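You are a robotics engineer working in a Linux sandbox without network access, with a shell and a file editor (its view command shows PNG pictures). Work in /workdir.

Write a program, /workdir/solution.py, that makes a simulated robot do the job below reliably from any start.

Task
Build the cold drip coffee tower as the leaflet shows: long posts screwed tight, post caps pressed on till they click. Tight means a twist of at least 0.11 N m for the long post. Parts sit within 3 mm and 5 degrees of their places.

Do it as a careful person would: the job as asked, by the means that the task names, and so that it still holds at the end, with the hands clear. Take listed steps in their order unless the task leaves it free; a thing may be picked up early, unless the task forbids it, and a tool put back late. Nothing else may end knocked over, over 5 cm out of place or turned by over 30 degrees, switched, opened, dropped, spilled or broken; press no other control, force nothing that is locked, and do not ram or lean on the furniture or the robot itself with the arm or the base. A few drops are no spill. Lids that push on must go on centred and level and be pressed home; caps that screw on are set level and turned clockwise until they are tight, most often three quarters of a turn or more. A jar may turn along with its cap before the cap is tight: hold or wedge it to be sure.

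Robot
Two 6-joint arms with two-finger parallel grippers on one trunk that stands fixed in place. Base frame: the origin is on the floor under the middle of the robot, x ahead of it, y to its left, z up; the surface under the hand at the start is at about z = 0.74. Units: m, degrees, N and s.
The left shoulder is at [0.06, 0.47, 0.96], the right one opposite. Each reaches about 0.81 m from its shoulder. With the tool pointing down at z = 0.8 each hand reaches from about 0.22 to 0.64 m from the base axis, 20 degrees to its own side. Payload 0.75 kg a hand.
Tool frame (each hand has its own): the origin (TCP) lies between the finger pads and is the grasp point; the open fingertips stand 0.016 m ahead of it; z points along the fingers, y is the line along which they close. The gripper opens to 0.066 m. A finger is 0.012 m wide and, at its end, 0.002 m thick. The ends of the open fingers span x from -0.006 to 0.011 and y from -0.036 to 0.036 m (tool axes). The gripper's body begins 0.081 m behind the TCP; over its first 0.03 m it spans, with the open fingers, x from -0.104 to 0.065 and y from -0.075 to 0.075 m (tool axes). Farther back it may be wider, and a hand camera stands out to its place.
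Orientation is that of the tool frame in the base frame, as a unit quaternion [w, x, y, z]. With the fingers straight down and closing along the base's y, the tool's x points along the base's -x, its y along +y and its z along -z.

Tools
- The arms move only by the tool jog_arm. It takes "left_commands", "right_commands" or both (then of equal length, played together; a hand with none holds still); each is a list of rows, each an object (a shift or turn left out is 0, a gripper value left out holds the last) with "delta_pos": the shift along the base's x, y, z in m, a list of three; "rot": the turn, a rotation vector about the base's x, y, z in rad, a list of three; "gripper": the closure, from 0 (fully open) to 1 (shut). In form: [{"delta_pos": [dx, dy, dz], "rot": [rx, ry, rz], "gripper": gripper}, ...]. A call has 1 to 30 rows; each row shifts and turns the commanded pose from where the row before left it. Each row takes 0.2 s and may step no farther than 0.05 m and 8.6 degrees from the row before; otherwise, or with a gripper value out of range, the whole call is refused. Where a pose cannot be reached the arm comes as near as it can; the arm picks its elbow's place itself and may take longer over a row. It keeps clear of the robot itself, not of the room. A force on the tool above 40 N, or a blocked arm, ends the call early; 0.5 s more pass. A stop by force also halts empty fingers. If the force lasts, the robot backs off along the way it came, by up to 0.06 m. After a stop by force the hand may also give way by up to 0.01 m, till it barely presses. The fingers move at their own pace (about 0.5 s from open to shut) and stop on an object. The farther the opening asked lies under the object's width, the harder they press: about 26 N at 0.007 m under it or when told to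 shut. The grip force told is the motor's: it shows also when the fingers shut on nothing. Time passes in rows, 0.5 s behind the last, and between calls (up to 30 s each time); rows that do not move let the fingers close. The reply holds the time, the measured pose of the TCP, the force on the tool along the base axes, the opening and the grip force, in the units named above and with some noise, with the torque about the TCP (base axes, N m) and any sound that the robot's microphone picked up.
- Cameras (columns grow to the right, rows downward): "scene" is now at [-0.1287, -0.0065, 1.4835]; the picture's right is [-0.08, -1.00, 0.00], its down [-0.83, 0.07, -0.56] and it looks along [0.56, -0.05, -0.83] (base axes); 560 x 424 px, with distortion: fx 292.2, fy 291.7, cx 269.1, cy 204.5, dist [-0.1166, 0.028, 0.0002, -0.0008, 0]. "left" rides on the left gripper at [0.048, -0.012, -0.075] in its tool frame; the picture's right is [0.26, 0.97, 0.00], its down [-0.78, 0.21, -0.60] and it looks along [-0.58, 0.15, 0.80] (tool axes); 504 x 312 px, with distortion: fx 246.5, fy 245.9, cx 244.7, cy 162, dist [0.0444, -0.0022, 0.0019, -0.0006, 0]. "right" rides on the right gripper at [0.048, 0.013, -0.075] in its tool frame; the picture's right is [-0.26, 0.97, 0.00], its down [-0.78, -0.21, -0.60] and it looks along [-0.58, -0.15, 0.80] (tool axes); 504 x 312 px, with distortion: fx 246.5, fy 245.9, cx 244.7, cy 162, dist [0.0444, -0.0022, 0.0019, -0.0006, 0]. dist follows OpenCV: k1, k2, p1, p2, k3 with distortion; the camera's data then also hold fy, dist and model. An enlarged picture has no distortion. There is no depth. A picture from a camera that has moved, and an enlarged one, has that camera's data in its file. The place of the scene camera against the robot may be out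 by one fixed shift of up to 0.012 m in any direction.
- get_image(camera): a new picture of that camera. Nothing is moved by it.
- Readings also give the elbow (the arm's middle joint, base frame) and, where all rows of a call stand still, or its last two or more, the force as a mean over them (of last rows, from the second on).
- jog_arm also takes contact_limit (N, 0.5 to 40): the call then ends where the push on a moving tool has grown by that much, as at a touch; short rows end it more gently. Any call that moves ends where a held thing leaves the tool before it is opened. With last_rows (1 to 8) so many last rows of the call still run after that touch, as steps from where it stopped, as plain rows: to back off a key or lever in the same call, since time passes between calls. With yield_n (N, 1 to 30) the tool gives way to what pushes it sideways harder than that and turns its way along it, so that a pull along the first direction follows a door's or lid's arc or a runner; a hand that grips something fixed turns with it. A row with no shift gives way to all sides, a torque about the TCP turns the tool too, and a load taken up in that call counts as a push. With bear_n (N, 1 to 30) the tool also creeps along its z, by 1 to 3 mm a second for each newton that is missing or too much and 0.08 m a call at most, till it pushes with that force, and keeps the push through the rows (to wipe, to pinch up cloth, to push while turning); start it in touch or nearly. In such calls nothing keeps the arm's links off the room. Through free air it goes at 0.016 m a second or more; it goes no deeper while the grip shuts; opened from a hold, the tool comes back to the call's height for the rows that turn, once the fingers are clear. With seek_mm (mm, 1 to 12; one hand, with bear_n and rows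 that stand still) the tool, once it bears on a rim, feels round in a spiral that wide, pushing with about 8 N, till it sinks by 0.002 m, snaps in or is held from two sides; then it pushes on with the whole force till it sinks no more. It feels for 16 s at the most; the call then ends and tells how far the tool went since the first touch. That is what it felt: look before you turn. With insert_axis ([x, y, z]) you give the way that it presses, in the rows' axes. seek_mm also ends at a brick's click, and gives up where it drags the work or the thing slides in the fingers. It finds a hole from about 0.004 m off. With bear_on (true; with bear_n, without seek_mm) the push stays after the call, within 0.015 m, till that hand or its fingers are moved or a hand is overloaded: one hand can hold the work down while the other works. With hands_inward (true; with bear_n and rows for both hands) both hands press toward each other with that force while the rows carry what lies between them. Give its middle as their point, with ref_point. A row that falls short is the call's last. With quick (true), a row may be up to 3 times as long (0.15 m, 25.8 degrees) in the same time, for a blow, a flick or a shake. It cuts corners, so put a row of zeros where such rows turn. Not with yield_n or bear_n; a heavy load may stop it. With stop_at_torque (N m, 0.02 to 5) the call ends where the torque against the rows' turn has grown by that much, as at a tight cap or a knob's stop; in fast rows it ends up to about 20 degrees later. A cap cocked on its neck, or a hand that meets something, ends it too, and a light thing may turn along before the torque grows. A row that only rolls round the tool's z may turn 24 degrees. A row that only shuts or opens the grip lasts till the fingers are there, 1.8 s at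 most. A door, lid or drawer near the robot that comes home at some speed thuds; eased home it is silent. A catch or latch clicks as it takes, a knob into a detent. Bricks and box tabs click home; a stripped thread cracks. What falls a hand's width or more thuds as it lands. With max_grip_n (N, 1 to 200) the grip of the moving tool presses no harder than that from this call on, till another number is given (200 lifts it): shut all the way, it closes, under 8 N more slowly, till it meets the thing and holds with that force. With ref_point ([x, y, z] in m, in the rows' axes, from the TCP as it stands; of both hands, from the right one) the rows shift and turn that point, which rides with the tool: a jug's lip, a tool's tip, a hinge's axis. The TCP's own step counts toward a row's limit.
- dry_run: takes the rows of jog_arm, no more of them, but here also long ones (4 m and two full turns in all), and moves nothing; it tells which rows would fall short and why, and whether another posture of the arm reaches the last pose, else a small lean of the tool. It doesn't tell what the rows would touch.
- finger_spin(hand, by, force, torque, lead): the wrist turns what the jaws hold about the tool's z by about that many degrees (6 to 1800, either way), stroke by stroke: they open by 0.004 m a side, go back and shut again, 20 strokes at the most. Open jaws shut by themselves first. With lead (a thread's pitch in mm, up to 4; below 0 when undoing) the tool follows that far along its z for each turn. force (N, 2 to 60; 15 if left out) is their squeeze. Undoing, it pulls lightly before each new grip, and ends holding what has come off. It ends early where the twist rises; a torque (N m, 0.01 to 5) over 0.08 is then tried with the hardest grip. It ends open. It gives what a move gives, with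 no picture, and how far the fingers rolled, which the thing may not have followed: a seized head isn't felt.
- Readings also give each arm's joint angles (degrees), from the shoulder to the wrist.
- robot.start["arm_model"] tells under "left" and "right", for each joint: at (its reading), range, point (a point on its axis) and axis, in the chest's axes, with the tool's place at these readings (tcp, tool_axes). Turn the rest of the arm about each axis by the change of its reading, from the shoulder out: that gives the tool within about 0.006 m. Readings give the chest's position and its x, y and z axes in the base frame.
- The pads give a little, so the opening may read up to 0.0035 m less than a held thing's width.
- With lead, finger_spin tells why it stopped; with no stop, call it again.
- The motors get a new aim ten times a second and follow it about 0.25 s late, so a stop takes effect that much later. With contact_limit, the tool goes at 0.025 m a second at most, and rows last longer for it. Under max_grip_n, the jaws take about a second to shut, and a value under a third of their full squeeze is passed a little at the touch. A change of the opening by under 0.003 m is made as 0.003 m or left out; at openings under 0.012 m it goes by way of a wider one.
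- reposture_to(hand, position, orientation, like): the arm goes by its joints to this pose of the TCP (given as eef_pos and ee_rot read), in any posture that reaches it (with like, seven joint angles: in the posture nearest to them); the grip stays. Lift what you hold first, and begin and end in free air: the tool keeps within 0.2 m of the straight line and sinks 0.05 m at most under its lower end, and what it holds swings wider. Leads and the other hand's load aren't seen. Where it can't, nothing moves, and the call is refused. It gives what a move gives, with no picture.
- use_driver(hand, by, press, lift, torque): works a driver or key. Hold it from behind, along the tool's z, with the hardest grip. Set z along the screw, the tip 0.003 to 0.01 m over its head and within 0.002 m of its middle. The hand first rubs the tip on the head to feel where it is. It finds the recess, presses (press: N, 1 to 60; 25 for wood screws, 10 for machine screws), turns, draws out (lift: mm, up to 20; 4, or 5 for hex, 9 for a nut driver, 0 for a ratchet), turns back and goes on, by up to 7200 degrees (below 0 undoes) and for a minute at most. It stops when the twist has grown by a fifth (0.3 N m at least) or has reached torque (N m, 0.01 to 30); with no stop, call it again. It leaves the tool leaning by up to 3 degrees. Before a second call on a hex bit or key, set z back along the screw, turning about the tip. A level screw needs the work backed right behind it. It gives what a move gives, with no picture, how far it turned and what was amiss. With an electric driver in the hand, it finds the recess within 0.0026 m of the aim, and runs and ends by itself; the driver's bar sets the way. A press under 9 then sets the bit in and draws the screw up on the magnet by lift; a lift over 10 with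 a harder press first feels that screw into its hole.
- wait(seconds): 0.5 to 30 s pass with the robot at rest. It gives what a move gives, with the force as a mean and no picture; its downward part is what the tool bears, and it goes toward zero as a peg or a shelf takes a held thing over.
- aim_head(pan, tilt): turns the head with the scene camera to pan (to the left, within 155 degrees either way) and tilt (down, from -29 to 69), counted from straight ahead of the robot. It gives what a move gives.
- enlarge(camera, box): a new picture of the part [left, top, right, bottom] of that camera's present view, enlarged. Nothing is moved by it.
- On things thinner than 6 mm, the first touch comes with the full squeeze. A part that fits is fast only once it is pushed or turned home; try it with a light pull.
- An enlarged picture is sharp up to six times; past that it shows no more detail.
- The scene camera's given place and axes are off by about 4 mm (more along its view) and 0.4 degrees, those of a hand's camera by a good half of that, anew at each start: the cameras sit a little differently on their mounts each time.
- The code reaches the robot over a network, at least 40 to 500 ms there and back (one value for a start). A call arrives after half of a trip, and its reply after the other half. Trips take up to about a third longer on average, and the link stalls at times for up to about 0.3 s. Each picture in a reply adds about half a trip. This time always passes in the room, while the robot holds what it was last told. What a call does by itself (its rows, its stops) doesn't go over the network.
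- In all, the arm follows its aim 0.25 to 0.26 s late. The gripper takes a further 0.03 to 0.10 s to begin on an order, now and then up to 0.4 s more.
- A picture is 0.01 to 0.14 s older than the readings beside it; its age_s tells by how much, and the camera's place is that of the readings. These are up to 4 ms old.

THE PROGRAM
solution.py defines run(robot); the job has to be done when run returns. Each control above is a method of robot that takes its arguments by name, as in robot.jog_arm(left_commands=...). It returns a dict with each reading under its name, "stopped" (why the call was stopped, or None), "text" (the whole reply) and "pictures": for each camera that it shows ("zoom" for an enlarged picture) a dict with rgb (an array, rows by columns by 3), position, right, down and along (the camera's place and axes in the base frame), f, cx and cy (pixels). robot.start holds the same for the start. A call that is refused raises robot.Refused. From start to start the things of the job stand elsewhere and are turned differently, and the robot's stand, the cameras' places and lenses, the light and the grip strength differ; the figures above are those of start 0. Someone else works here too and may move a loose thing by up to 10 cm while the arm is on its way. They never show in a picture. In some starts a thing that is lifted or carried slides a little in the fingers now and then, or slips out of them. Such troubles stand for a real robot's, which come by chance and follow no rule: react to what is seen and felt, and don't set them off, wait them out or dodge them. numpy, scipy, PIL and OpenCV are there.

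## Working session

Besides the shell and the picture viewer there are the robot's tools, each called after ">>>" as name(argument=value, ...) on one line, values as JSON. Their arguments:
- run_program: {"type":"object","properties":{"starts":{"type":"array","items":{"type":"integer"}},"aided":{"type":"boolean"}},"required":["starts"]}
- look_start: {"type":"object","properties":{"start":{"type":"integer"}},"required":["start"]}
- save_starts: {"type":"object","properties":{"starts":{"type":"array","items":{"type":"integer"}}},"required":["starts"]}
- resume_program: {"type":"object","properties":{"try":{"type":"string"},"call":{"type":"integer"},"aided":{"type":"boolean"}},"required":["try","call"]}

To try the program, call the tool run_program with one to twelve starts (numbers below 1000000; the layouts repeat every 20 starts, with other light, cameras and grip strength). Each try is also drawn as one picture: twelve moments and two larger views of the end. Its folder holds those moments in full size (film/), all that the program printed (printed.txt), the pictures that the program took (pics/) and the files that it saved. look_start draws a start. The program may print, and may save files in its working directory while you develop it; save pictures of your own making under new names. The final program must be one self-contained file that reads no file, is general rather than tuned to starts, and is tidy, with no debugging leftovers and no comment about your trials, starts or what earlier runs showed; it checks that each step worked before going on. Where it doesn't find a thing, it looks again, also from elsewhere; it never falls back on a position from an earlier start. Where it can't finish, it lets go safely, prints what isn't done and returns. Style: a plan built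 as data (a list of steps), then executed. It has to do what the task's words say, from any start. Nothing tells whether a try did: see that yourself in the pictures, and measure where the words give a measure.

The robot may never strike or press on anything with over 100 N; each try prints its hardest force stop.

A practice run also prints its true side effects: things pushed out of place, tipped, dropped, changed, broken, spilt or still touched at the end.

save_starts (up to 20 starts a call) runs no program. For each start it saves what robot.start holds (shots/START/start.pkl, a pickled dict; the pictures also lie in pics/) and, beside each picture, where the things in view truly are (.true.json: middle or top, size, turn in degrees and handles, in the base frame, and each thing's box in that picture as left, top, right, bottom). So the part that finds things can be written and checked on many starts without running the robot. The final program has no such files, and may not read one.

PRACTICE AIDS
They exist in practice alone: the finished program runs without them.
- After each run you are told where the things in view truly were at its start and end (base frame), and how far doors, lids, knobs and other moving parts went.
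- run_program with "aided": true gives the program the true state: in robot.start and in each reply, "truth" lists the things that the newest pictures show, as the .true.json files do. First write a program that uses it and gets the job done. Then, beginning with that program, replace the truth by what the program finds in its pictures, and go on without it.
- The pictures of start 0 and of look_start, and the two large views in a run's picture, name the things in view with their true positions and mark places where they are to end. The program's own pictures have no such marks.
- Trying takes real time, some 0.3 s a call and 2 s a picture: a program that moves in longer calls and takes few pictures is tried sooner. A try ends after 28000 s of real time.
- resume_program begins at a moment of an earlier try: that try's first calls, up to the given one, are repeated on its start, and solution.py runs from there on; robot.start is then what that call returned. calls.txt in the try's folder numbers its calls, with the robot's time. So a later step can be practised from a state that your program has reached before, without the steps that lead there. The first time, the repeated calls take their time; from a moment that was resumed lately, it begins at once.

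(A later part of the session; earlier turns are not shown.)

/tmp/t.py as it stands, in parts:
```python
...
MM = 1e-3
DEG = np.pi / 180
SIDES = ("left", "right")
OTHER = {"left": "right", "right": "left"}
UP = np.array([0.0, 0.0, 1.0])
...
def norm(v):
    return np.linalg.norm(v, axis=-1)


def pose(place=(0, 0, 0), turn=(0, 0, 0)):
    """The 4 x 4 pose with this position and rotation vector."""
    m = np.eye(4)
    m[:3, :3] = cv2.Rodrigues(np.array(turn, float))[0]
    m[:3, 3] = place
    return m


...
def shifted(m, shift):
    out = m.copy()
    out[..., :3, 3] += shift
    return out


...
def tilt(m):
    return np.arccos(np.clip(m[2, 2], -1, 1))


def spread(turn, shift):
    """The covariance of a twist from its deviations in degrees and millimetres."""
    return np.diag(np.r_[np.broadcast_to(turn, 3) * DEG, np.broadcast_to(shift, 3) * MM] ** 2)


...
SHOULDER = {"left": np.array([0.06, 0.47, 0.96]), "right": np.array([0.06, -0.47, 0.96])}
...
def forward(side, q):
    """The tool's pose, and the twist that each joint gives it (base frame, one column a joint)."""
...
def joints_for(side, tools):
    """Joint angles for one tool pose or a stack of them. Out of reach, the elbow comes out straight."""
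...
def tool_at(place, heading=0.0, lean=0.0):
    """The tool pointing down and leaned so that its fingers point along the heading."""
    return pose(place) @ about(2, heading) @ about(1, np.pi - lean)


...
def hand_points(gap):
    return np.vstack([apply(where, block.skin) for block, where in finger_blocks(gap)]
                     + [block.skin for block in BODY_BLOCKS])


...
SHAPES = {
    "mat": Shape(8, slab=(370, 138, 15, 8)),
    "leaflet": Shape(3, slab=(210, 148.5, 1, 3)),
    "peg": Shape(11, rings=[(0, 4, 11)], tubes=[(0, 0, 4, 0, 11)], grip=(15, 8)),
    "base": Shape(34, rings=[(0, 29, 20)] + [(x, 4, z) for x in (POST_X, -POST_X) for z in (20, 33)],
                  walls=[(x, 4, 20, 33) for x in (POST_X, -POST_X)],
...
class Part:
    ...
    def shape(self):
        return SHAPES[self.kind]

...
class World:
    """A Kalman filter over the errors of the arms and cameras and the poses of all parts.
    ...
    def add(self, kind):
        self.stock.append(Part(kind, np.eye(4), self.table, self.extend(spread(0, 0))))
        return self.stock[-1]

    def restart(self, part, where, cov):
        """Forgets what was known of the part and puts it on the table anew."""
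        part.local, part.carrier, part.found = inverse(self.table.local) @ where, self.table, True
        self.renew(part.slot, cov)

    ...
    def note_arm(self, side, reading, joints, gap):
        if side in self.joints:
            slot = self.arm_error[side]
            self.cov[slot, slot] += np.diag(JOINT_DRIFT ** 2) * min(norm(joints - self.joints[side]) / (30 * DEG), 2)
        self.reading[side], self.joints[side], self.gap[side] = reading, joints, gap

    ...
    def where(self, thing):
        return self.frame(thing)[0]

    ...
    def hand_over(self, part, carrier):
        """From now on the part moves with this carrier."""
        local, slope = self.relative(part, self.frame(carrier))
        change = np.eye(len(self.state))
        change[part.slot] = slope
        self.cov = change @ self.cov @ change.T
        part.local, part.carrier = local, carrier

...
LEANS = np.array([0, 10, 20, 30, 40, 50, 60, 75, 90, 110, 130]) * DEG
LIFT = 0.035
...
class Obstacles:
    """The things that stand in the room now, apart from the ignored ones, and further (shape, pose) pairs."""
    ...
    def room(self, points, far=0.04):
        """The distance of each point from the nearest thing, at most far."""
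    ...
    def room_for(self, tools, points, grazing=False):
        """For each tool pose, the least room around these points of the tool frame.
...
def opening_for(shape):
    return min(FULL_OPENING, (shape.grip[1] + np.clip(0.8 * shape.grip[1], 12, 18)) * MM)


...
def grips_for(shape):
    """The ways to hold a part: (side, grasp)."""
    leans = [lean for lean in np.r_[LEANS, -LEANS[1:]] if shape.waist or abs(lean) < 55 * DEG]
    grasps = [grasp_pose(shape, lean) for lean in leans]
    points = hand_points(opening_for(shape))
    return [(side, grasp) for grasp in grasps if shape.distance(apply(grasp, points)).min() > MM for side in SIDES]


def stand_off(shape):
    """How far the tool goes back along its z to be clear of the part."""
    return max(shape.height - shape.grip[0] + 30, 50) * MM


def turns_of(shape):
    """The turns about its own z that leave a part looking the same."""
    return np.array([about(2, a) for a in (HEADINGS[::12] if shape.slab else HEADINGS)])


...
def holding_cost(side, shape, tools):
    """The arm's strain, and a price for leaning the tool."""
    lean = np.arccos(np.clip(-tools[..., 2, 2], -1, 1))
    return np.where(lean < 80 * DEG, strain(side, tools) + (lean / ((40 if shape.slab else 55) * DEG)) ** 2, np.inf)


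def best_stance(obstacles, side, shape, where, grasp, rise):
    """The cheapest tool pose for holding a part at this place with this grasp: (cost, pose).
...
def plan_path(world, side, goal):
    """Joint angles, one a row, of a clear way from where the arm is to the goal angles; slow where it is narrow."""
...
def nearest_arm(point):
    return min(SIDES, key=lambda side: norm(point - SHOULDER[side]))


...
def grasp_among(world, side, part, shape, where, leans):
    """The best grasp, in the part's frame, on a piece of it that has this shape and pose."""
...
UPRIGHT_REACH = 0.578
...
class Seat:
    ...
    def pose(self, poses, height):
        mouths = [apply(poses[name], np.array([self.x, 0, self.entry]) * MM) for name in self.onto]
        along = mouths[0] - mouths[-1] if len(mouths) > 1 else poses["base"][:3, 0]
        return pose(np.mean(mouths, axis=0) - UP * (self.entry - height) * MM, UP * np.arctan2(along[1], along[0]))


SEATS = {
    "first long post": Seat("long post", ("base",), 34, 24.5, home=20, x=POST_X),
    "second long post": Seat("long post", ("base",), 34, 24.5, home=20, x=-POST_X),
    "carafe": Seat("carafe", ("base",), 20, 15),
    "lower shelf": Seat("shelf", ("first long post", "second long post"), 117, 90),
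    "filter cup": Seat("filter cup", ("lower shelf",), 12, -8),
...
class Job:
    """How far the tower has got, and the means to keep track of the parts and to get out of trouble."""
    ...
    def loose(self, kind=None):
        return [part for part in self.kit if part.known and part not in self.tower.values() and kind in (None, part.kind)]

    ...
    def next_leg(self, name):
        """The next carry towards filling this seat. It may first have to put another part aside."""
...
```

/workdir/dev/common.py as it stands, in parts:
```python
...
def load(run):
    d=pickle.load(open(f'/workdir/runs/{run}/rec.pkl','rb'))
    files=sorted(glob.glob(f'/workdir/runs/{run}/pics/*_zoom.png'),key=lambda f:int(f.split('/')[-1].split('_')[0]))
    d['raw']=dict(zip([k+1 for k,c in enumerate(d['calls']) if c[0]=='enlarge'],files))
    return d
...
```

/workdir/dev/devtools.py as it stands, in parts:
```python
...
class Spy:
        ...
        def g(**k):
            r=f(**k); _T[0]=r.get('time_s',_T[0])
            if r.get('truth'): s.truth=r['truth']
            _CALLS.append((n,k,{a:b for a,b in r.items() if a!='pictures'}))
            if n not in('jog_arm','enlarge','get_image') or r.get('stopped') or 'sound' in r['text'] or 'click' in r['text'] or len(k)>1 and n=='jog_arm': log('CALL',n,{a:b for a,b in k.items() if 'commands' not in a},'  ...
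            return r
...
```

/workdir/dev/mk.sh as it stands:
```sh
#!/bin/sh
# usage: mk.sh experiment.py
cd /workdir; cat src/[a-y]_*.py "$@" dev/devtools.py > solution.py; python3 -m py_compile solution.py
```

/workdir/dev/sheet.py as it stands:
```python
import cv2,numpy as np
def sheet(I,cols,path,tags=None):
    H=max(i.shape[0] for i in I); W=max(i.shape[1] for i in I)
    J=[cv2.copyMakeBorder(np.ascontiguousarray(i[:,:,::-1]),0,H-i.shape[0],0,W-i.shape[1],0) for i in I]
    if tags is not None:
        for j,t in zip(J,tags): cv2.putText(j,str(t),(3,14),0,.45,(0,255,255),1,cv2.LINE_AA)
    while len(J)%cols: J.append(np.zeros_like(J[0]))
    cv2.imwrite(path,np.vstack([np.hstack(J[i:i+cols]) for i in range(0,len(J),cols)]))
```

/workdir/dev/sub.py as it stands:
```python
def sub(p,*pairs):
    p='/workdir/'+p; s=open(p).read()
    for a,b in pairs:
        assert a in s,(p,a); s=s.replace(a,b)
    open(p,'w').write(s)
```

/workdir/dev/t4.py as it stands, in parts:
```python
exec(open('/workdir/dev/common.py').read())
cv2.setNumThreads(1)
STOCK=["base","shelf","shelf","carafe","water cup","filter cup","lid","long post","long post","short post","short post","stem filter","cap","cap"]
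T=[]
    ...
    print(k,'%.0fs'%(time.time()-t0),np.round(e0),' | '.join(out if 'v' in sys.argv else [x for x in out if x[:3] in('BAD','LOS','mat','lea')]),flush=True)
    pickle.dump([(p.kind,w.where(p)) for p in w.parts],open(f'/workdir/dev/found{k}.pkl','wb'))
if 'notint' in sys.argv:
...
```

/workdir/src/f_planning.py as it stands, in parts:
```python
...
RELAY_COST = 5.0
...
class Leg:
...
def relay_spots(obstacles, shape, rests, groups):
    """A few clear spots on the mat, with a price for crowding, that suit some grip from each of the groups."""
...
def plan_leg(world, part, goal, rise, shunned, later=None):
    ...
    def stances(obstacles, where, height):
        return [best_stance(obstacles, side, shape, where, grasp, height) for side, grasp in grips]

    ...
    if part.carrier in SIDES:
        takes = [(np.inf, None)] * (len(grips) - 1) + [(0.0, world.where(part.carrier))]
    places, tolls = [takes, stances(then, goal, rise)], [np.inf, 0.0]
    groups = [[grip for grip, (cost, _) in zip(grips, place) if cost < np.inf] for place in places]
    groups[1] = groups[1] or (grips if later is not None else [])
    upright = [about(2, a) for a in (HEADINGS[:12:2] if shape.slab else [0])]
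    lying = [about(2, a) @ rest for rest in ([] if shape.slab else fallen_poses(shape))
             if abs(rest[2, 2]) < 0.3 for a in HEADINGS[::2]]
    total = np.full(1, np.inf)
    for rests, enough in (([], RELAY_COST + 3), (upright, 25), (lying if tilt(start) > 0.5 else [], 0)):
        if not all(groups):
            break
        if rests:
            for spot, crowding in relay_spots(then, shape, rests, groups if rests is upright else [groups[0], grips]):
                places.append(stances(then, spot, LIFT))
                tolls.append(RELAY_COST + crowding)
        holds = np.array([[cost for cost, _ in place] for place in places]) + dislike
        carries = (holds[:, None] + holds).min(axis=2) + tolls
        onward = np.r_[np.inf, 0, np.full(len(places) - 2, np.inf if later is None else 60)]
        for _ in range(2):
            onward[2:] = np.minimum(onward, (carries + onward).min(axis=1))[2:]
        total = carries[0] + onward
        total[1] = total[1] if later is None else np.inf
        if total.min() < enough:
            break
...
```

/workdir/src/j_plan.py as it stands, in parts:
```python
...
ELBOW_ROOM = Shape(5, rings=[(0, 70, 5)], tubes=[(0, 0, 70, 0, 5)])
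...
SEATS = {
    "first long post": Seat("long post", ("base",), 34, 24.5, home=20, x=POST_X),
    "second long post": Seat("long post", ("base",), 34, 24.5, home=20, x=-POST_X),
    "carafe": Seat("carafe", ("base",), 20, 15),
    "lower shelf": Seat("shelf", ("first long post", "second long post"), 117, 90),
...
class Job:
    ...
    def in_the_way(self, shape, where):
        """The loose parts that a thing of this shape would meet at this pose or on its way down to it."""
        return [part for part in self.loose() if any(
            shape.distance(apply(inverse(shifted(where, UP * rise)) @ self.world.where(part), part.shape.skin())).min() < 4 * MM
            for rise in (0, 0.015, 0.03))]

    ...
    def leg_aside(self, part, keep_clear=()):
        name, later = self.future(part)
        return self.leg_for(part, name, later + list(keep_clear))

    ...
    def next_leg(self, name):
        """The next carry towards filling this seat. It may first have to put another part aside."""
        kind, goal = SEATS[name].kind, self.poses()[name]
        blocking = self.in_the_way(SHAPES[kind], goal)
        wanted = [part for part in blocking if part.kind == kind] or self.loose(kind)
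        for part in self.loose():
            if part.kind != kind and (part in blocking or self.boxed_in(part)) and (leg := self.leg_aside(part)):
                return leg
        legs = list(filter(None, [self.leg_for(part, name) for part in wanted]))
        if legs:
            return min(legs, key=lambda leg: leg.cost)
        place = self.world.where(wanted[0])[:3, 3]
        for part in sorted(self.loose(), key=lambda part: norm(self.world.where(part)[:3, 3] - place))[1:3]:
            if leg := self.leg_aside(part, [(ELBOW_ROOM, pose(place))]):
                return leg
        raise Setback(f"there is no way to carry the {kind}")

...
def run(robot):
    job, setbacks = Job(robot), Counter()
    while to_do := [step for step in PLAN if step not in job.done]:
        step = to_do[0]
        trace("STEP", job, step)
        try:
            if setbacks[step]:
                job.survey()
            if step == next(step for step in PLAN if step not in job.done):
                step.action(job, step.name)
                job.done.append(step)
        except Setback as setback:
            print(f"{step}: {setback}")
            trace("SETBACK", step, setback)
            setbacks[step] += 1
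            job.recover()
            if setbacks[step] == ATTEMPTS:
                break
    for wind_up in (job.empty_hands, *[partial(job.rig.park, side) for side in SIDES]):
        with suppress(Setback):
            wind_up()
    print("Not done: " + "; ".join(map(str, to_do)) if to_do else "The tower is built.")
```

```bash
cd /workdir; cat > dev/t6.py <<'EOF'
exec(open('/workdir/dev/common.py').read())
cv2.setNumThreads(1)
def trace(*a): pass
def truth_of(*a): return None
def fake_job(found):
    job=Job.__new__(Job); w=job.world=World()
    for h in SIDES: setq(w,h,joints_for(h,tool_at(SHOULDER[h]+[.25,0,.15])),.066)
    job.boards=[w.add('mat'),w.add('leaflet')]; job.base=w.add('base'); job.kit=[w.add(s.kind) for s in SEATS.values()]
    for k,W in found:
        p=next((p for p in w.stock if p.kind==k and not p.found),None)
        if p: w.restart(p,W,spread(.1,.1))
    job.tower,job.done,job.shunned,job.clicks_before={'base':job.base},[],[],{}
    for post in job.loose('long post')+job.loose('short post'):
        if tilt(w.where(post))<.3: w.restart(w.add('peg'),w.where(post),spread(0,0))
    return job
def setq(w,h,q,gap): w.note_arm(h,forward(h,q)[0],q,gap)
def go(w,h,tool,gap,notes):
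    q=joints_for(h,tool)
    try: rows=plan_path(w,h,q); notes.append(len(rows))
    except Setback as e: notes.append('NOPATH')
    setq(w,h,q,gap)
def carry(job,leg,rise):
    w=job.world; h=leg.side; p=leg.part; notes=[]; o=OTHER[h]
    park=tool_at(SHOULDER[o]+[.25,0,.15])
    if norm(w.where(o)[:3,3]-park[:3,3])>.04: go(w,o,park,w.gap[o],notes)
    t=w.where(p)@leg.grasp; go(w,h,t@pose(-UP*stand_off(p.shape)),opening_for(p.shape),notes)
    setq(w,h,joints_for(h,t),p.shape.grip[1]*MM); w.hand_over(p,h); setq(w,h,joints_for(h,shifted(t,UP*LIFT)),w.gap[h])
    e=leg.end@leg.grasp; go(w,h,shifted(e,UP*rise),w.gap[h],notes); setq(w,h,joints_for(h,e),w.gap[h]); w.hand_over(p,w.table)
    setq(w,h,joints_for(h,e@pose(-UP*stand_off(p.shape))),opening_for(p.shape))
    return notes
def simulate(found,verbose=True):
    job=fake_job(found); w=job.world; out=[]; T=time.process_time()
    for name,seat in SEATS.items():
        if 'long' in name:
            stud=w.where(job.base)@pose(np.array([seat.x,0,21])*MM); side=nearest_arm(stud[:3,3]); way=(SHOULDER[side]-stud[:3,3])*[1,1,0]
            if norm(way)>UPRIGHT_REACH+.01:
                shift=way*(1-UPRIGHT_REACH/norm(way))
                try: g=grasp_among(w,side,job.base,SHAPES['peg'],stud,LEANS[2:5]); out.append('DRAG %.0f lean %.0f'%(norm(shift)/MM,np.arccos(-g[2,2])/DEG))
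                except Setback as e: out.append('NODRAG')
                job.base.local=shifted(job.base.local,shift)
        for _ in range(7):
            t0=time.process_time()
            try: leg=job.next_leg(name)
            except Setback as e: out.append('FAIL %s: %s'%(name,e)); return out,time.process_time()-T
            t1=time.process_time(); start=w.where(leg.part)
            notes=carry(job,leg,LIFT if leg.relay else (seat.entry-seat.rest+20)*MM)
            out.append('%s%s %s c%.1f l%.0f %s%s'%('RELAY ' if leg.relay else '',leg.part.kind.replace(' ','')[:6],leg.side[0],leg.cost,np.arccos(-leg.grasp[2,2])/DEG,'NOPATH ' if 'NOPATH' in notes else '','t%.0f+%.0f'%(t1-t0,time.process_time()-t1) if time.process_time()-t0>4 else ''))
            if not leg.relay: break
        else: out.append('LOOP '+name); return out,time.process_time()-T
        leg.part.local=shifted(leg.part.local,UP*((seat.home or seat.rest)-seat.rest)*MM)
        job.tower[name]=leg.part
    return out,time.process_time()-T
if __name__=='__main__':
  for k in sys.argv[1:]:
    out,t=simulate(pickle.load(open(f'/workdir/dev/found{k}.pkl','rb')))
    print(k,'%.0fs'%t,'|'.join(out),flush=True)
EOF
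(timeout 550 python3 dev/t6.py 0 1 2 3 4 & timeout 550 python3 dev/t6.py 5 6 7 8 9; wait) 2>&1 | cut -c1-700
```

```text
5 13s DRAG 12 lean 20|longpo l c0.1 l10 |longpo l c2.4 l40 |carafe r c3.3 l40 |shelf r c1.3 l20 |filter l c2.6 l30 |stemfi r c4.0 l20 |shortp r c1.0 l20 |shortp r c0.1 l10 |shelf l c3.3 l30 |cap r c4.7 l30 |cap r c6.3 l40 |waterc r c0.9 l20 |lid r c3.8 l40 
/workdir/dev/t6.py:47: RuntimeWarning: invalid value encountered in arccos
  out.append('%s%s %s c%.1f l%.0f %s%s'%('RELAY ' if leg.relay else '',leg.part.kind.replace(' ','')[:6],leg.side[0],leg.cost,np.arccos(-leg.grasp[2,2])/DEG,'NOPATH ' if 'NOPATH' in notes else '','t%.0f+%.0f'%(t1-t0,time.process_time()-t1) if time.process_time()-t0>4 else ''))
0 17s RELAY cap r c10.8 l30 |longpo l c0.0 l0 |longpo l c1.1 l30 |carafe l c1.2 l10 |shelf r c1.1 l10 |filter l c1.6 l20 |stemfi l c4.8 l20 |shortp r c1.2 l30 |shortp r c0.0 l0 |shelf l c2.2 l30 |cap l c3.2 l10 |cap r c3.4 l20 |waterc r c1.1 l20 |lid r c3.6 l20 
6 14s longpo r c0.3 l20 |longpo r c1.2 l30 |carafe r c0.0 lnan |shelf r c0.0 lnan |filter r c1.0 l10 |stemfi r c2.8 lnan |shortp r c0.0 lnan |shortp r c0.0 lnan |RELAY shelf l c5.1 lnan |shelf r c0.0 lnan |cap r c2.9 lnan |cap r c2.8 lnan |waterc r c0.0 lnan |lid r c1.9 lnan 
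1 14s longpo l c0.1 l10 |longpo l c1.9 l40 |carafe l c3.0 l40 |shelf r c1.1 l10 |filter l c2.3 l30 |stemfi r c4.0 l20 |shortp r c1.2 l30 |shortp r c0.0 l0 |shelf l c3.2 l40 |cap r c4.8 l30 |cap r c4.3 l0 |waterc r c0.8 l20 |lid r c3.4 l20 
/workdir/dev/t6.py:47: RuntimeWarning: invalid value encountered in arccos
  out.append('%s%s %s c%.1f l%.0f %s%s'%('RELAY ' if leg.relay else '',leg.part.kind.replace(' ','')[:6],leg.side[0],leg.cost,np.arccos(-leg.grasp[2,2])/DEG,'NOPATH ' if 'NOPATH' in notes else '','t%.0f+%.0f'%(t1-t0,time.process_time()-t1) if time.process_time()-t0>4 else ''))
7 18s DRAG 45 lean 20|longpo l c1.5 l40 |RELAY longpo l c5.3 l20 |longpo r c0.1 l10 |carafe r c0.0 lnan |shelf r c0.1 lnan |RELAY filter l c7.6 l10 |filter r c2.6 l40 |stemfi r c5.7 l40 |shortp r c0.2 l10 |shortp r c0.0 lnan |RELAY shelf l c28.3 lnan |RELAY shelf l c19.3 l20 |shelf r c6.0 l20 |cap r c3.6 l20 |cap r c2.8 lnan |waterc r c0.2 l10 |lid r c2.2 l10 
8 14s longpo l c0.1 l10 |longpo l c1.6 l30 |carafe l c2.8 l40 |shelf r c1.8 l20 |filter l c2.1 l20 |stemfi r c4.2 l30 |shortp r c1.9 l30 |shortp r c0.1 l10 |shelf l c3.0 l40 |cap l c4.2 l30 |cap r c3.8 l20 |waterc l c1.0 l30 |lid r c3.8 l30 
9 12s longpo l c0.1 l10 |longpo l c1.9 l40 |carafe r c1.1 l10 |shelf r c0.9 l10 |filter r c1.9 l30 |stemfi l c4.9 l30 |shortp r c1.5 l30 |shortp r c0.1 l10 |shelf l c3.0 l40 |cap l c3.9 l20 |cap l c6.9 l40 |waterc r c0.7 l20 |lid r c3.3 l20 
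2 39s longpo l c0.0 l0 |longpo l c1.0 l30 |carafe l c1.1 l10 |shelf l c1.8 l20 |filter l c1.4 l20 |RELAY cap l c8.4 lnan t5+0|RELAY cap l c8.4 lnan t5+0|RELAY cap l c8.4 l0 t5+0|RELAY cap l c8.4 l0 t5+0|RELAY cap l c8.4 l0 t5+0|RELAY cap l c8.4 l0 t5+0|RELAY cap l c8.4 l0 t5+0|LOOP stem filter
3 14s longpo r c1.5 l30 |longpo r c7.1 l50 |carafe r c0.0 l0 |shelf r c0.1 l0 |filter r c2.1 l30 |stemfi r c3.2 l0 |shortp r c0.3 l10 |shortp r c0.0 l0 |RELAY shelf l c8.6 l0 |shelf r c1.9 l30 |cap r c3.6 l20 |cap r c3.0 lnan |waterc r c0.2 l10 |lid r c2.3 l10 
4 12s DRAG 17 lean 20|longpo l c0.1 l10 |longpo l c1.9 l40 |carafe r c1.3 l10 |shelf r c1.5 l20 |filter l c2.1 l20 |stemfi r c4.2 l20 |shortp r c1.2 l30 |shortp r c0.1 l10 |shelf l c3.8 l30 |cap l c4.4 l30 |cap r c3.2 l10 |waterc l c1.2 l40 |lid r c3.6 l30 
```

```bash
cd /workdir; python3 - <<'EOF'
import json,glob
for k in (0,2):
    f=glob.glob(f'shots/{k}/pics/*scene*.true.json')[0]; d=json.load(open(f))
    for t in (d if isinstance(d,list) else d.get('things',d)): print({a:b for a,b in t.items() if a not in('box',)})
EOF
grep -n "PLACED\|stroke" runs/012_start0/log.txt | cut -c1-260 | head -30
```

```text
{'name': 'drip tower base', 'centre': [0.418, -0.008, 0.765], 'size': [0.21, 0.116, 0.034], 'yaw': -91.0, 'tilt': 0, 'foot_top_z': [0.748, 0.782]}
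{'name': 'small carafe', 'centre': [0.274, 0.172, 0.781], 'size': [0.056, 0.056, 0.066], 'yaw': -13.0, 'tilt': 0, 'foot_top_z': [0.748, 0.814]}
{'name': 'short post', 'centre': [0.465, -0.179, 0.794], 'size': [0.02, 0.02, 0.092], 'yaw': -91.0, 'tilt': 0, 'foot_top_z': [0.748, 0.84]}
{'name': 'tower shelf', 'centre': [0.406, 0.37, 0.753], 'size': [0.176, 0.056, 0.012], 'yaw': 125.0, 'tilt': 5, 'foot_top_z': [0.74, 0.767]}
{'name': 'short post', 'centre': [0.464, -0.239, 0.794], 'size': [0.02, 0.02, 0.092], 'yaw': -91.0, 'tilt': 0, 'foot_top_z': [0.748, 0.84]}
{'name': 'tower shelf', 'centre': [0.332, -0.369, 0.754], 'size': [0.176, 0.056, 0.012], 'yaw': -39.0, 'tilt': 0, 'foot_top_z': [0.748, 0.76]}
{'name': 'filter cup', 'centre': [0.372, 0.233, 0.776], 'size': [0.052, 0.052, 0.056], 'yaw': -91.0, 'tilt': 0, 'foot_top_z': [0.748, 0.804]}
{'name': 'stem filter', 'centre': [0.255, 0.281, 0.779], 'size': [0.032, 0.032, 0.062], 'yaw': 75.0, 'tilt': 0, 'foot_top_z': [0.748, 0.81]}
{'name': 'water cup', 'centre': [0.39, -0.161, 0.784], 'size': [0.052, 0.052, 0.072], 'yaw': -20.0, 'tilt': 0, 'foot_top_z': [0.748, 0.82]}
{'name': 'wooden lid', 'centre': [0.329, -0.251, 0.762], 'size': [0.054, 0.054, 0.028], 'yaw': -91.0, 'tilt': 0, 'foot_top_z': [0.748, 0.776]}
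{'name': 'long post', 'centre': [0.471, 0.161, 0.806], 'size': [0.02, 0.02, 0.117], 'yaw': -91.0, 'tilt': 0, 'foot_top_z': [0.748, 0.865]}
{'name': 'post cap', 'centre': [0.506, -0.016, 0.757], 'size': [0.02, 0.02, 0.019], 'yaw': 38.0, 'tilt': 0, 'foot_top_z': [0.748, 0.767]}
{'name': 'long post', 'centre': [0.472, 0.221, 0.806], 'size': [0.02, 0.02, 0.117], 'yaw': -91.0, 'tilt': 0, 'foot_top_z': [0.748, 0.865]}
{'name': 'post cap', 'centre': [0.289, 0.1, 0.757], 'size': [0.02, 0.02, 0.019], 'yaw': -165.0, 'tilt': 0, 'foot_top_z': [0.748, 0.767]}
{'name': 'grey drying mat', 'centre': [0.373, -0.007, 0.749], 'size': [0.74, 0.276, 0.019], 'yaw': -91.0, 'tilt': 0, 'foot_top_z': [0.74, 0.759]}
{'name': 'coffee tower leaflet', 'centre': [0.634, 0.022, 0.873], 'size': [0.42, 0.193, 0.265], 'yaw': -90.0, 'tilt': 0, 'foot_top_z': [0.74, 1.005]}
{'name': 'drip tower base', 'centre': [0.464, 0.016, 0.765], 'size': [0.21, 0.116, 0.034], 'yaw': -89.0, 'tilt': 0, 'foot_top_z': [0.748, 0.782]}
{'name': 'small carafe', 'centre': [0.3, 0.027, 0.781], 'size': [0.056, 0.056, 0.066], 'yaw': -81.0, 'tilt': 0, 'foot_top_z': [0.748, 0.814]}
{'name': 'short post', 'centre': [0.518, -0.153, 0.794], 'size': [0.02, 0.02, 0.092], 'yaw': -89.0, 'tilt': 0, 'foot_top_z': [0.748, 0.84]}
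{'name': 'tower shelf', 'centre': [0.361, 0.392, 0.753], 'size': [0.176, 0.056, 0.012], 'yaw': -137.0, 'tilt': 5, 'foot_top_z': [0.74, 0.766]}
{'name': 'short post', 'centre': [0.52, -0.213, 0.794], 'size': [0.02, 0.02, 0.092], 'yaw': -89.0, 'tilt': 0, 'foot_top_z': [0.748, 0.84]}
{'name': 'tower shelf', 'centre': [0.493, -0.328, 0.754], 'size': [0.176, 0.056, 0.012], 'yaw': -68.0, 'tilt': 0, 'foot_top_z': [0.748, 0.76]}
{'name': 'filter cup', 'centre': [0.429, 0.178, 0.776], 'size': [0.052, 0.052, 0.056], 'yaw': -175.0, 'tilt': 0, 'foot_top_z': [0.748, 0.804]}
{'name': 'stem filter', 'centre': [0.605, 0.348, 0.752], 'size': [0.032, 0.032, 0.062], 'yaw': 98.0, 'tilt': 99, 'foot_top_z': [0.728, 0.775]}
{'name': 'water cup', 'centre': [0.338, -0.061, 0.784], 'size': [0.052, 0.052, 0.072], 'yaw': 97.0, 'tilt': 0, 'foot_top_z': [0.748, 0.82]}
{'name': 'wooden lid', 'centre': [0.437, -0.16, 0.762], 'size': [0.054, 0.054, 0.028], 'yaw': -29.0, 'tilt': 0, 'foot_top_z': [0.748, 0.776]}
{'name': 'long post', 'centre': [0.51, 0.187, 0.806], 'size': [0.02, 0.02, 0.117], 'yaw': -89.0, 'tilt': 0, 'foot_top_z': [0.748, 0.865]}
{'name': 'post cap', 'centre': [0.371, -0.158, 0.757], 'size': [0.02, 0.02, 0.019], 'yaw': -48.0, 'tilt': 0, 'foot_top_z': [0.748, 0.767]}
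{'name': 'long post', 'centre': [0.508, 0.247, 0.806], 'size': [0.02, 0.02, 0.117], 'yaw': -89.0, 'tilt': 0, 'foot_top_z': [0.748, 0.865]}
{'name': 'post cap', 'centre': [0.466, 0.251, 0.757], 'size': [0.02, 0.02, 0.019], 'yaw': 18.0, 'tilt': 0, 'foot_top_z': [0.748, 0.767]}
{'name': 'grey drying mat', 'centre': [0.419, 0.015, 0.749], 'size': [0.74, 0.276, 0.019], 'yaw': -89.0, 'tilt': 0, 'foot_top_z': [0.74, 0.759]}
{'name': 'coffee tower leaflet', 'centre': [0.7, -0.04, 0.873], 'size': [0.42, 0.193, 0.265], 'yaw': -87.0, 'tilt': 0, 'foot_top_z': [0.74, 1.005]}
67:[73 139] PLACED first long post [-0.04 -0.26 -0.1   0.29  0.14 -0.  ] long post true [0.414, -0.077, 0.832] tilt 0 yaw -166.0 est-true [ 1.6 -1.3 -0.4] tilt 0.3
78:[89 170] stroke [-1.01 -1.89  0.02 -0.75  3.05  4.09] [70.12 -0.04 24.5 ] long post true [0.414, -0.077, 0.832] tilt 0 yaw -166.0 est-true [ 1.2 -1.4 -0.1] tilt 0.2 base true [0.416, -0.007, 0.765] tilt 0 yaw -92.0 est-true [ 1.7 -1.3  1. ] tilt 0.1
84:[98 191] stroke [-0.06 -2.61  0.03  2.7  -0.57  3.78] [70.08 -0.08 23.45] long post true [0.411, -0.078, 0.831] tilt 0 yaw -99.0 est-true [ 0.5 -1.3 -0.1] tilt 0.2 base true [0.415, -0.008, 0.765] tilt 0 yaw -93.0 est-true [ 0.8 -1.4  1. ] tilt 0.1
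92:[109 213] stroke [ 0.56 -0.3   0.    0.94  0.36 -0.53] [70.02 -0.21 22.47] long post true [0.41, -0.078, 0.83] tilt 0 yaw -37.0 est-true [ 1.  -1.2 -0.1] tilt 0.1 base true [0.414, -0.008, 0.765] tilt 0 yaw -93.0 est-true [ 1.6 -1.4  1. ] tilt 0.1
100:[120 235] stroke [ 0.85 -0.75  0.01  0.65  0.11  1.02] [70.08 -0.42 21.43] long post true [0.409, -0.077, 0.829] tilt 0 yaw 23.0 est-true [ 1.4 -2.3 -0.2] tilt 0.0 base true [0.413, -0.008, 0.765] tilt 0 yaw -94.0 est-true [ 2.4 -1.4  1. ] tilt 0.1
145:[170 317] PLACED second long post [-0.19  0.    0.01 -0.34  0.14 -0.08] long post true [0.418, 0.062, 0.832] tilt 0 yaw -107.0 est-true [ 2.6 -1.8 -0.1] tilt 0.2
155:[184 339] stroke [ 0.1  -0.22 -0.   -0.    1.69 -2.98] [-70.32   0.11  24.5 ] long post true [0.418, 0.062, 0.832] tilt 0 yaw -107.0 est-true [ 2.5 -1.9 -0.1] tilt 0.2 base true [0.414, -0.008, 0.765] tilt 0 yaw -94.0 est-true [ 1.4 -1.9  0.9] tilt 0.1
163:[195 363] stroke [-0.11 -0.17 -0.    0.1  -0.09  0.55] [-70.16   0.49  23.55] long post true [0.418, 0.062, 0.831] tilt 0 yaw -41.0 est-true [ 2.9 -2.1 -0.1] tilt 0.1 base true [0.414, -0.008, 0.765] tilt 0 yaw -94.0 est-true [ 1.5 -1.9  0.8] tilt 0.0
168:[203 382] stroke [ 0.01  0.22 -0.    0.08  0.26  0.73] [-70.15   0.17  22.53] long post true [0.418, 0.062, 0.83] tilt 0 yaw 19.0 est-true [ 2.6 -2.  -0.1] tilt 0.1 base true [0.414, -0.008, 0.765] tilt 0 yaw -94.0 est-true [ 1.4 -1.9  0.8] tilt 0.0
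173:[211 404] stroke [ 0.24  0.14 -0.    1.23 -0.01  0.91] [-70.39  -0.3   21.6 ] long post true [0.417, 0.063, 0.829] tilt 0 yaw 78.0 est-true [ 2.9 -2.8  0.1] tilt 0.2 base true [0.413, -0.007, 0.765] tilt 0 yaw -93.0 est-true [ 2.3 -2.9  0.9] tilt 0.1
216:[261 485] PLACED carafe [ 0.04 -0.04  0.14  0.71 -1.    0.6 ] carafe true [0.413, -0.008, 0.798] tilt 0 yaw 26.0 est-true [ 1.8 -2.2 -0.6] tilt 0.1
253:[295 546] PLACED lower shelf [ 0.25 -0.   -0.12 -0.67  0.23 -0.02] shelf true [0.412, -0.008, 0.866] tilt 0 yaw 87.0 est-true [ 1.8 -2.   0.1] tilt 0.2
286:[325 600] PLACED filter cup [-0.05 -0.27  0.23 -0.32 -0.48  0.14] filter cup true [0.412, -0.008, 0.88] tilt 0 yaw 163.0 est-true [ 2.5 -1.7 -0.2] tilt 0.3
324:[359 660] PLACED stem filter [-0.11 -0.45 -0.16 -0.52 -0.94  0.17] stem filter true [0.412, -0.009, 0.887] tilt 0 yaw 12.0 est-true [ 2.  -1.8 -0.2] tilt 0.5
359:[392 717] PLACED first short post [-0.14 -0.   -0.08  0.15  0.24  0.06] short post true [0.409, -0.078, 0.918] tilt 0 yaw -93.0 est-true [ 1.8 -1.4  0. ] tilt 0.1
392:[422 766] PLACED second short post [-0.13 -0.09  0.18  0.1   0.35 -0.34] short post true [0.415, 0.062, 0.918] tilt 0 yaw -111.0 est-true [ 3.4 -1.3  0.2] tilt 0.2
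428:[456 826] PLACED upper shelf [-0.12  0.09  0.12  0.71  0.47  0.06] shelf true [0.412, -0.008, 0.948] tilt 0 yaw -93.0 est-true [ 3.2 -2.2  0.7] tilt 0.1
```

```bash
cd /workdir; python3 dev/sub.py >/dev/null 2>&1; sed -i 's/34, 24.5, home=20/34, 24.5, home=21/; s/Seat("carafe", ("base",), 20, 15)/Seat("carafe", ("base",), 21, 16)/' src/j_plan.py
cat > dev/t7.py <<'EOF'
__name__='x'
exec(open('/workdir/dev/t6.py').read())
job=fake_job(pickle.load(open('/workdir/dev/found2.pkl','rb'))); w=job.world
p=job.loose('stem filter')[0]; W=w.where(p); print(W, tilt(W)/DEG)
ob=Obstacles(w,[p]); sh=p.shape
for side,g in grips_for(sh):
    if side=='right': continue
    tools=W@turns_of(sh)@g
    hc=holding_cost(side,sh,tools); room=ob.room_for(tools,hand_points(opening_for(sh)),True)
    k=np.argmin(hc)
    print(side,round(np.arccos(-g[2,2])/DEG),np.sign(g[0,2]),'cost',best_stance(ob,side,sh,W,g,LIFT)[0],'min hc %.1f room %.1f'%(hc[k],room[k]/MM), np.round(joints_for(side,tools[k])/DEG), 'best room %.1f'%(room.max()/MM),np.round(joints_for(side,tools[room.argmax()])/DEG))
EOF
python3 dev/t7.py
```

```text
[[-0.16 -0.19  0.97  0.58]
 [-0.04  0.98  0.19  0.36]
 [-0.99 -0.01 -0.17  0.76]
 [ 0.    0.    0.    1.  ]] 99.6415256115428
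left 0 1.0 cost inf min hc inf room -124.4 [ -5.  97.  11. -64. 163. -60.] best room -76.6 [ -5.  97.  11. -64. 163. 120.]
left 10 1.0 cost inf min hc inf room -99.6 [ -5.  94.  11. -46. 158. -44.] best room -99.4 [ -5.  99.  11. -90. 165.  95.]
left 20 1.0 cost inf min hc inf room -81.9 [ -5.  92.  11. -35. 152. -34.] best room -81.9 [ -5.  92.  11. -35. 152. -34.]
left 30 1.0 cost inf min hc inf room -61.6 [ -5.  89.  11. -27. 145. -28.] best room -61.6 [ -5.  89.  11. -27. 145. -28.]
left 40 1.0 cost inf min hc inf room -43.5 [ -5.  87.  11. -22. 138. -24.] best room -43.5 [ -5.  87.  11. -22. 138. -24.]
left 50 1.0 cost inf min hc inf room -8.9 [ -6.  85.  11. -17. 131. -22.] best room -8.9 [ -6.  85.  11. -17. 131. -22.]
left 60 1.0 cost inf min hc inf room 1.9 [ -6.  83.  11. -14. 123. -21.] best room 1.9 [ -6.  83.  11. -14. 123. -21.]
left 75 1.0 cost inf min hc inf room 8.1 [ -7.  81.  11.  -9. 111. -20.] best room 8.1 [ -7.  81.  11.  -9. 111. -20.]
left 90 1.0 cost inf min hc 0.8 room -41.0 [  1.  65.  46. -33.  75.  -3.] best room 17.6 [ -9.  79.  11.  -4.  99. -20.]
left 110 1.0 cost 0.04086613554622747 min hc 0.0 room 17.1 [-12.  53.  65.   5.  53. -25.] best room 17.1 [-12.  53.  65.   5.  53. -25.]
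left 130 1.0 cost 4.3429215009157 min hc 0.8 room -23.7 [-19.  49.  80.  44.  37. -57.] best room 5.3 [-15.  45.  87.  32.  24. -53.]
left 10 -1.0 cost inf min hc inf room -145.8 [ -5.  99.  11. -90. 165. -85.] best room -59.7 [ -5.  94.  11. -46. 158. 136.]
left 20 -1.0 cost inf min hc inf room -162.5 [  -5.  101.   11. -119.  164. -111.] best room -45.5 [ -5.  92.  11. -35. 152. 146.]
left 30 -1.0 cost inf min hc inf room -174.1 [  -6.  104.   11. -140.  160. -131.] best room -31.8 [ -5.  89.  11. -27. 145. 152.]
left 40 -1.0 cost inf min hc inf room -188.2 [  -6.  106.   11. -154.  154. -143.] best room -43.5 [ -5.  87.  11. -22. 138. 156.]
left 50 -1.0 cost inf min hc inf room -212.6 [  -7.  109.   11. -163.  148. -149.] best room -0.1 [ -6.  85.  11. -17. 131. 158.]
left 60 -1.0 cost inf min hc inf room -225.6 [  -8.  111.   11. -170.  141. -154.] best room 1.9 [ -6.  83.  11. -14. 123. 159.]
left 75 -1.0 cost inf min hc inf room -231.7 [ -10.  114.   11. -178.  131. -158.] best room 8.1 [ -7.  81.  11.  -9. 111. 160.]
left 90 -1.0 cost inf min hc inf room -231.6 [ -12.  116.   11.  175.  119. -160.] best room 17.6 [ -9.  79.  11.  -4.  99. 160.]
left 110 -1.0 cost 2.0573327712509224 min hc 1.9 room -12.2 [-17.  58.  55.  19.  65. 148.] best room 17.1 [-12.  53.  65.   5.  53. 155.]
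left 130 -1.0 cost 5.29719769692881 min hc 1.6 room -23.7 [-19.  49.  80.  44.  37. 123.] best room 5.3 [-15.  45.  87.  32.  24. 127.]
```

```bash
cd /workdir; cat dev/sub.py; python3 - <<'EOF'
exec(open('/workdir/dev/sub.py').read())
sub('src/f_planning.py',
('''    total = np.full(1, np.inf)
    for rests, enough in (([], RELAY_COST + 3), (upright, 25), (lying if tilt(start) > 0.5 else [], 0)):
        if not all(groups):
            break
        if rests:
            for spot, crowding in relay_spots(then, shape, rests, groups if rests is upright else [groups[0], grips]):
                places.append(stances(then, spot, LIFT))
                tolls.append(RELAY_COST + crowding)
''','''    across = [(side, grasp) for side, grasp in grips if 0.2 < -grasp[2, 2] < 0.6]
    searches = [([], RELAY_COST + 3), ([(upright, groups)], 25)]
    if lying and across and tilt(start) > 0.5:
        searches.append(([(lying, [groups[0], across]), (upright, [across, groups[1]])], 0))
    if not all(groups):
        return None
    for relays, enough in searches:
        for rests, suited in relays:
            for spot, crowding in relay_spots(then, shape, rests, suited):
                places.append(stances(then, spot, LIFT))
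                tolls.append(RELAY_COST + crowding)
'''))
sub('src/j_plan.py',
('''        place = self.world.where(wanted[0])[:3, 3]
        for part in sorted(self.loose(), key=lambda part: norm(self.world.where(part)[:3, 3] - place))[1:3]:
            if leg := self.leg_aside(part, [(ELBOW_ROOM, pose(place))]):
                return leg
''','''        around = ELBOW_ROOM, pose(self.world.where(wanted[0])[:3, 3])
        for part in self.in_the_way(*around):
            if part is not wanted[0] and (leg := self.leg_aside(part, [around])):
                return leg
'''))
EOF
sed -i "s/np.arccos(-leg.grasp\[2,2\])\/DEG,'NOPATH '/np.arccos(np.clip(-leg.grasp[2,2],-1,1))\/DEG,(str(np.round(start[:2,3],2))+'>'+str(np.round(leg.end[:2,3],2))+'t%.0f'%(tilt(leg.end)\/DEG) if leg.relay else '')+'NOPATH '*('NOPATH' in notes) or 'NOPATH '/" dev/t6.py
sed -i "s/ or 'NOPATH ' if 'NOPATH' in notes else ''//" dev/t6.py
(timeout 550 python3 dev/t6.py 2 & timeout 550 python3 dev/t6.py 7; wait) 2>&1 | cut -c1-900
```

```text
def sub(p,*pairs):
    p='/workdir/'+p; s=open(p).read()
    for a,b in pairs:
        assert a in s,(p,a); s=s.replace(a,b)
    open(p,'w').write(s)
2 16s longpo l c0.0 l0 |longpo l c1.0 l30 |carafe l c1.1 l10 |shelf l c1.8 l20 |filter l c1.4 l20 |RELAY stemfi l c23.2 l110 [0.58 0.36]>[0.46 0.36]t99|RELAY stemfi l c15.4 l75 [0.46 0.36]>[0.5  0.36]t0|stemfi l c4.3 l20 |shortp r c2.4 l40 |shortp r c0.3 l20 |shelf r c4.5 l40 |cap l c3.2 l10 |cap r c3.9 l20 |waterc l c0.8 l30 |lid r c4.0 l40 
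7 18s DRAG 45 lean 20|longpo l c1.5 l40 |RELAY longpo l c5.3 l20 [0.59 0.14]>[0.38 0.01]t0|longpo r c0.1 l10 |carafe r c0.0 l0 |shelf r c0.1 l0 |RELAY filter l c7.6 l10 [0.53 0.15]>[0.49 0.09]t0|filter r c2.6 l40 |stemfi r c5.7 l40 |shortp r c0.2 l10 |shortp r c0.0 l0 |RELAY shelf l c28.3 l0 [0.59 0.29]>[0.49 0.07]t0|RELAY shelf l c19.3 l20 [0.49 0.07]>[0.46 0.01]t0|shelf r c6.0 l20 |cap r c3.6 l20 |cap r c2.8 l0 |waterc r c0.2 l10 |lid r c2.2 l10 
```

```bash
cd /workdir; python3 - <<'EOF'
exec(open('/workdir/dev/sub.py').read())
sub('src/j_plan.py',('except Setback as setback:','except (Setback, robot.Refused) as setback:'))
EOF
sh dev/mk.sh dev/x0.py
```

```text
(no output)
```

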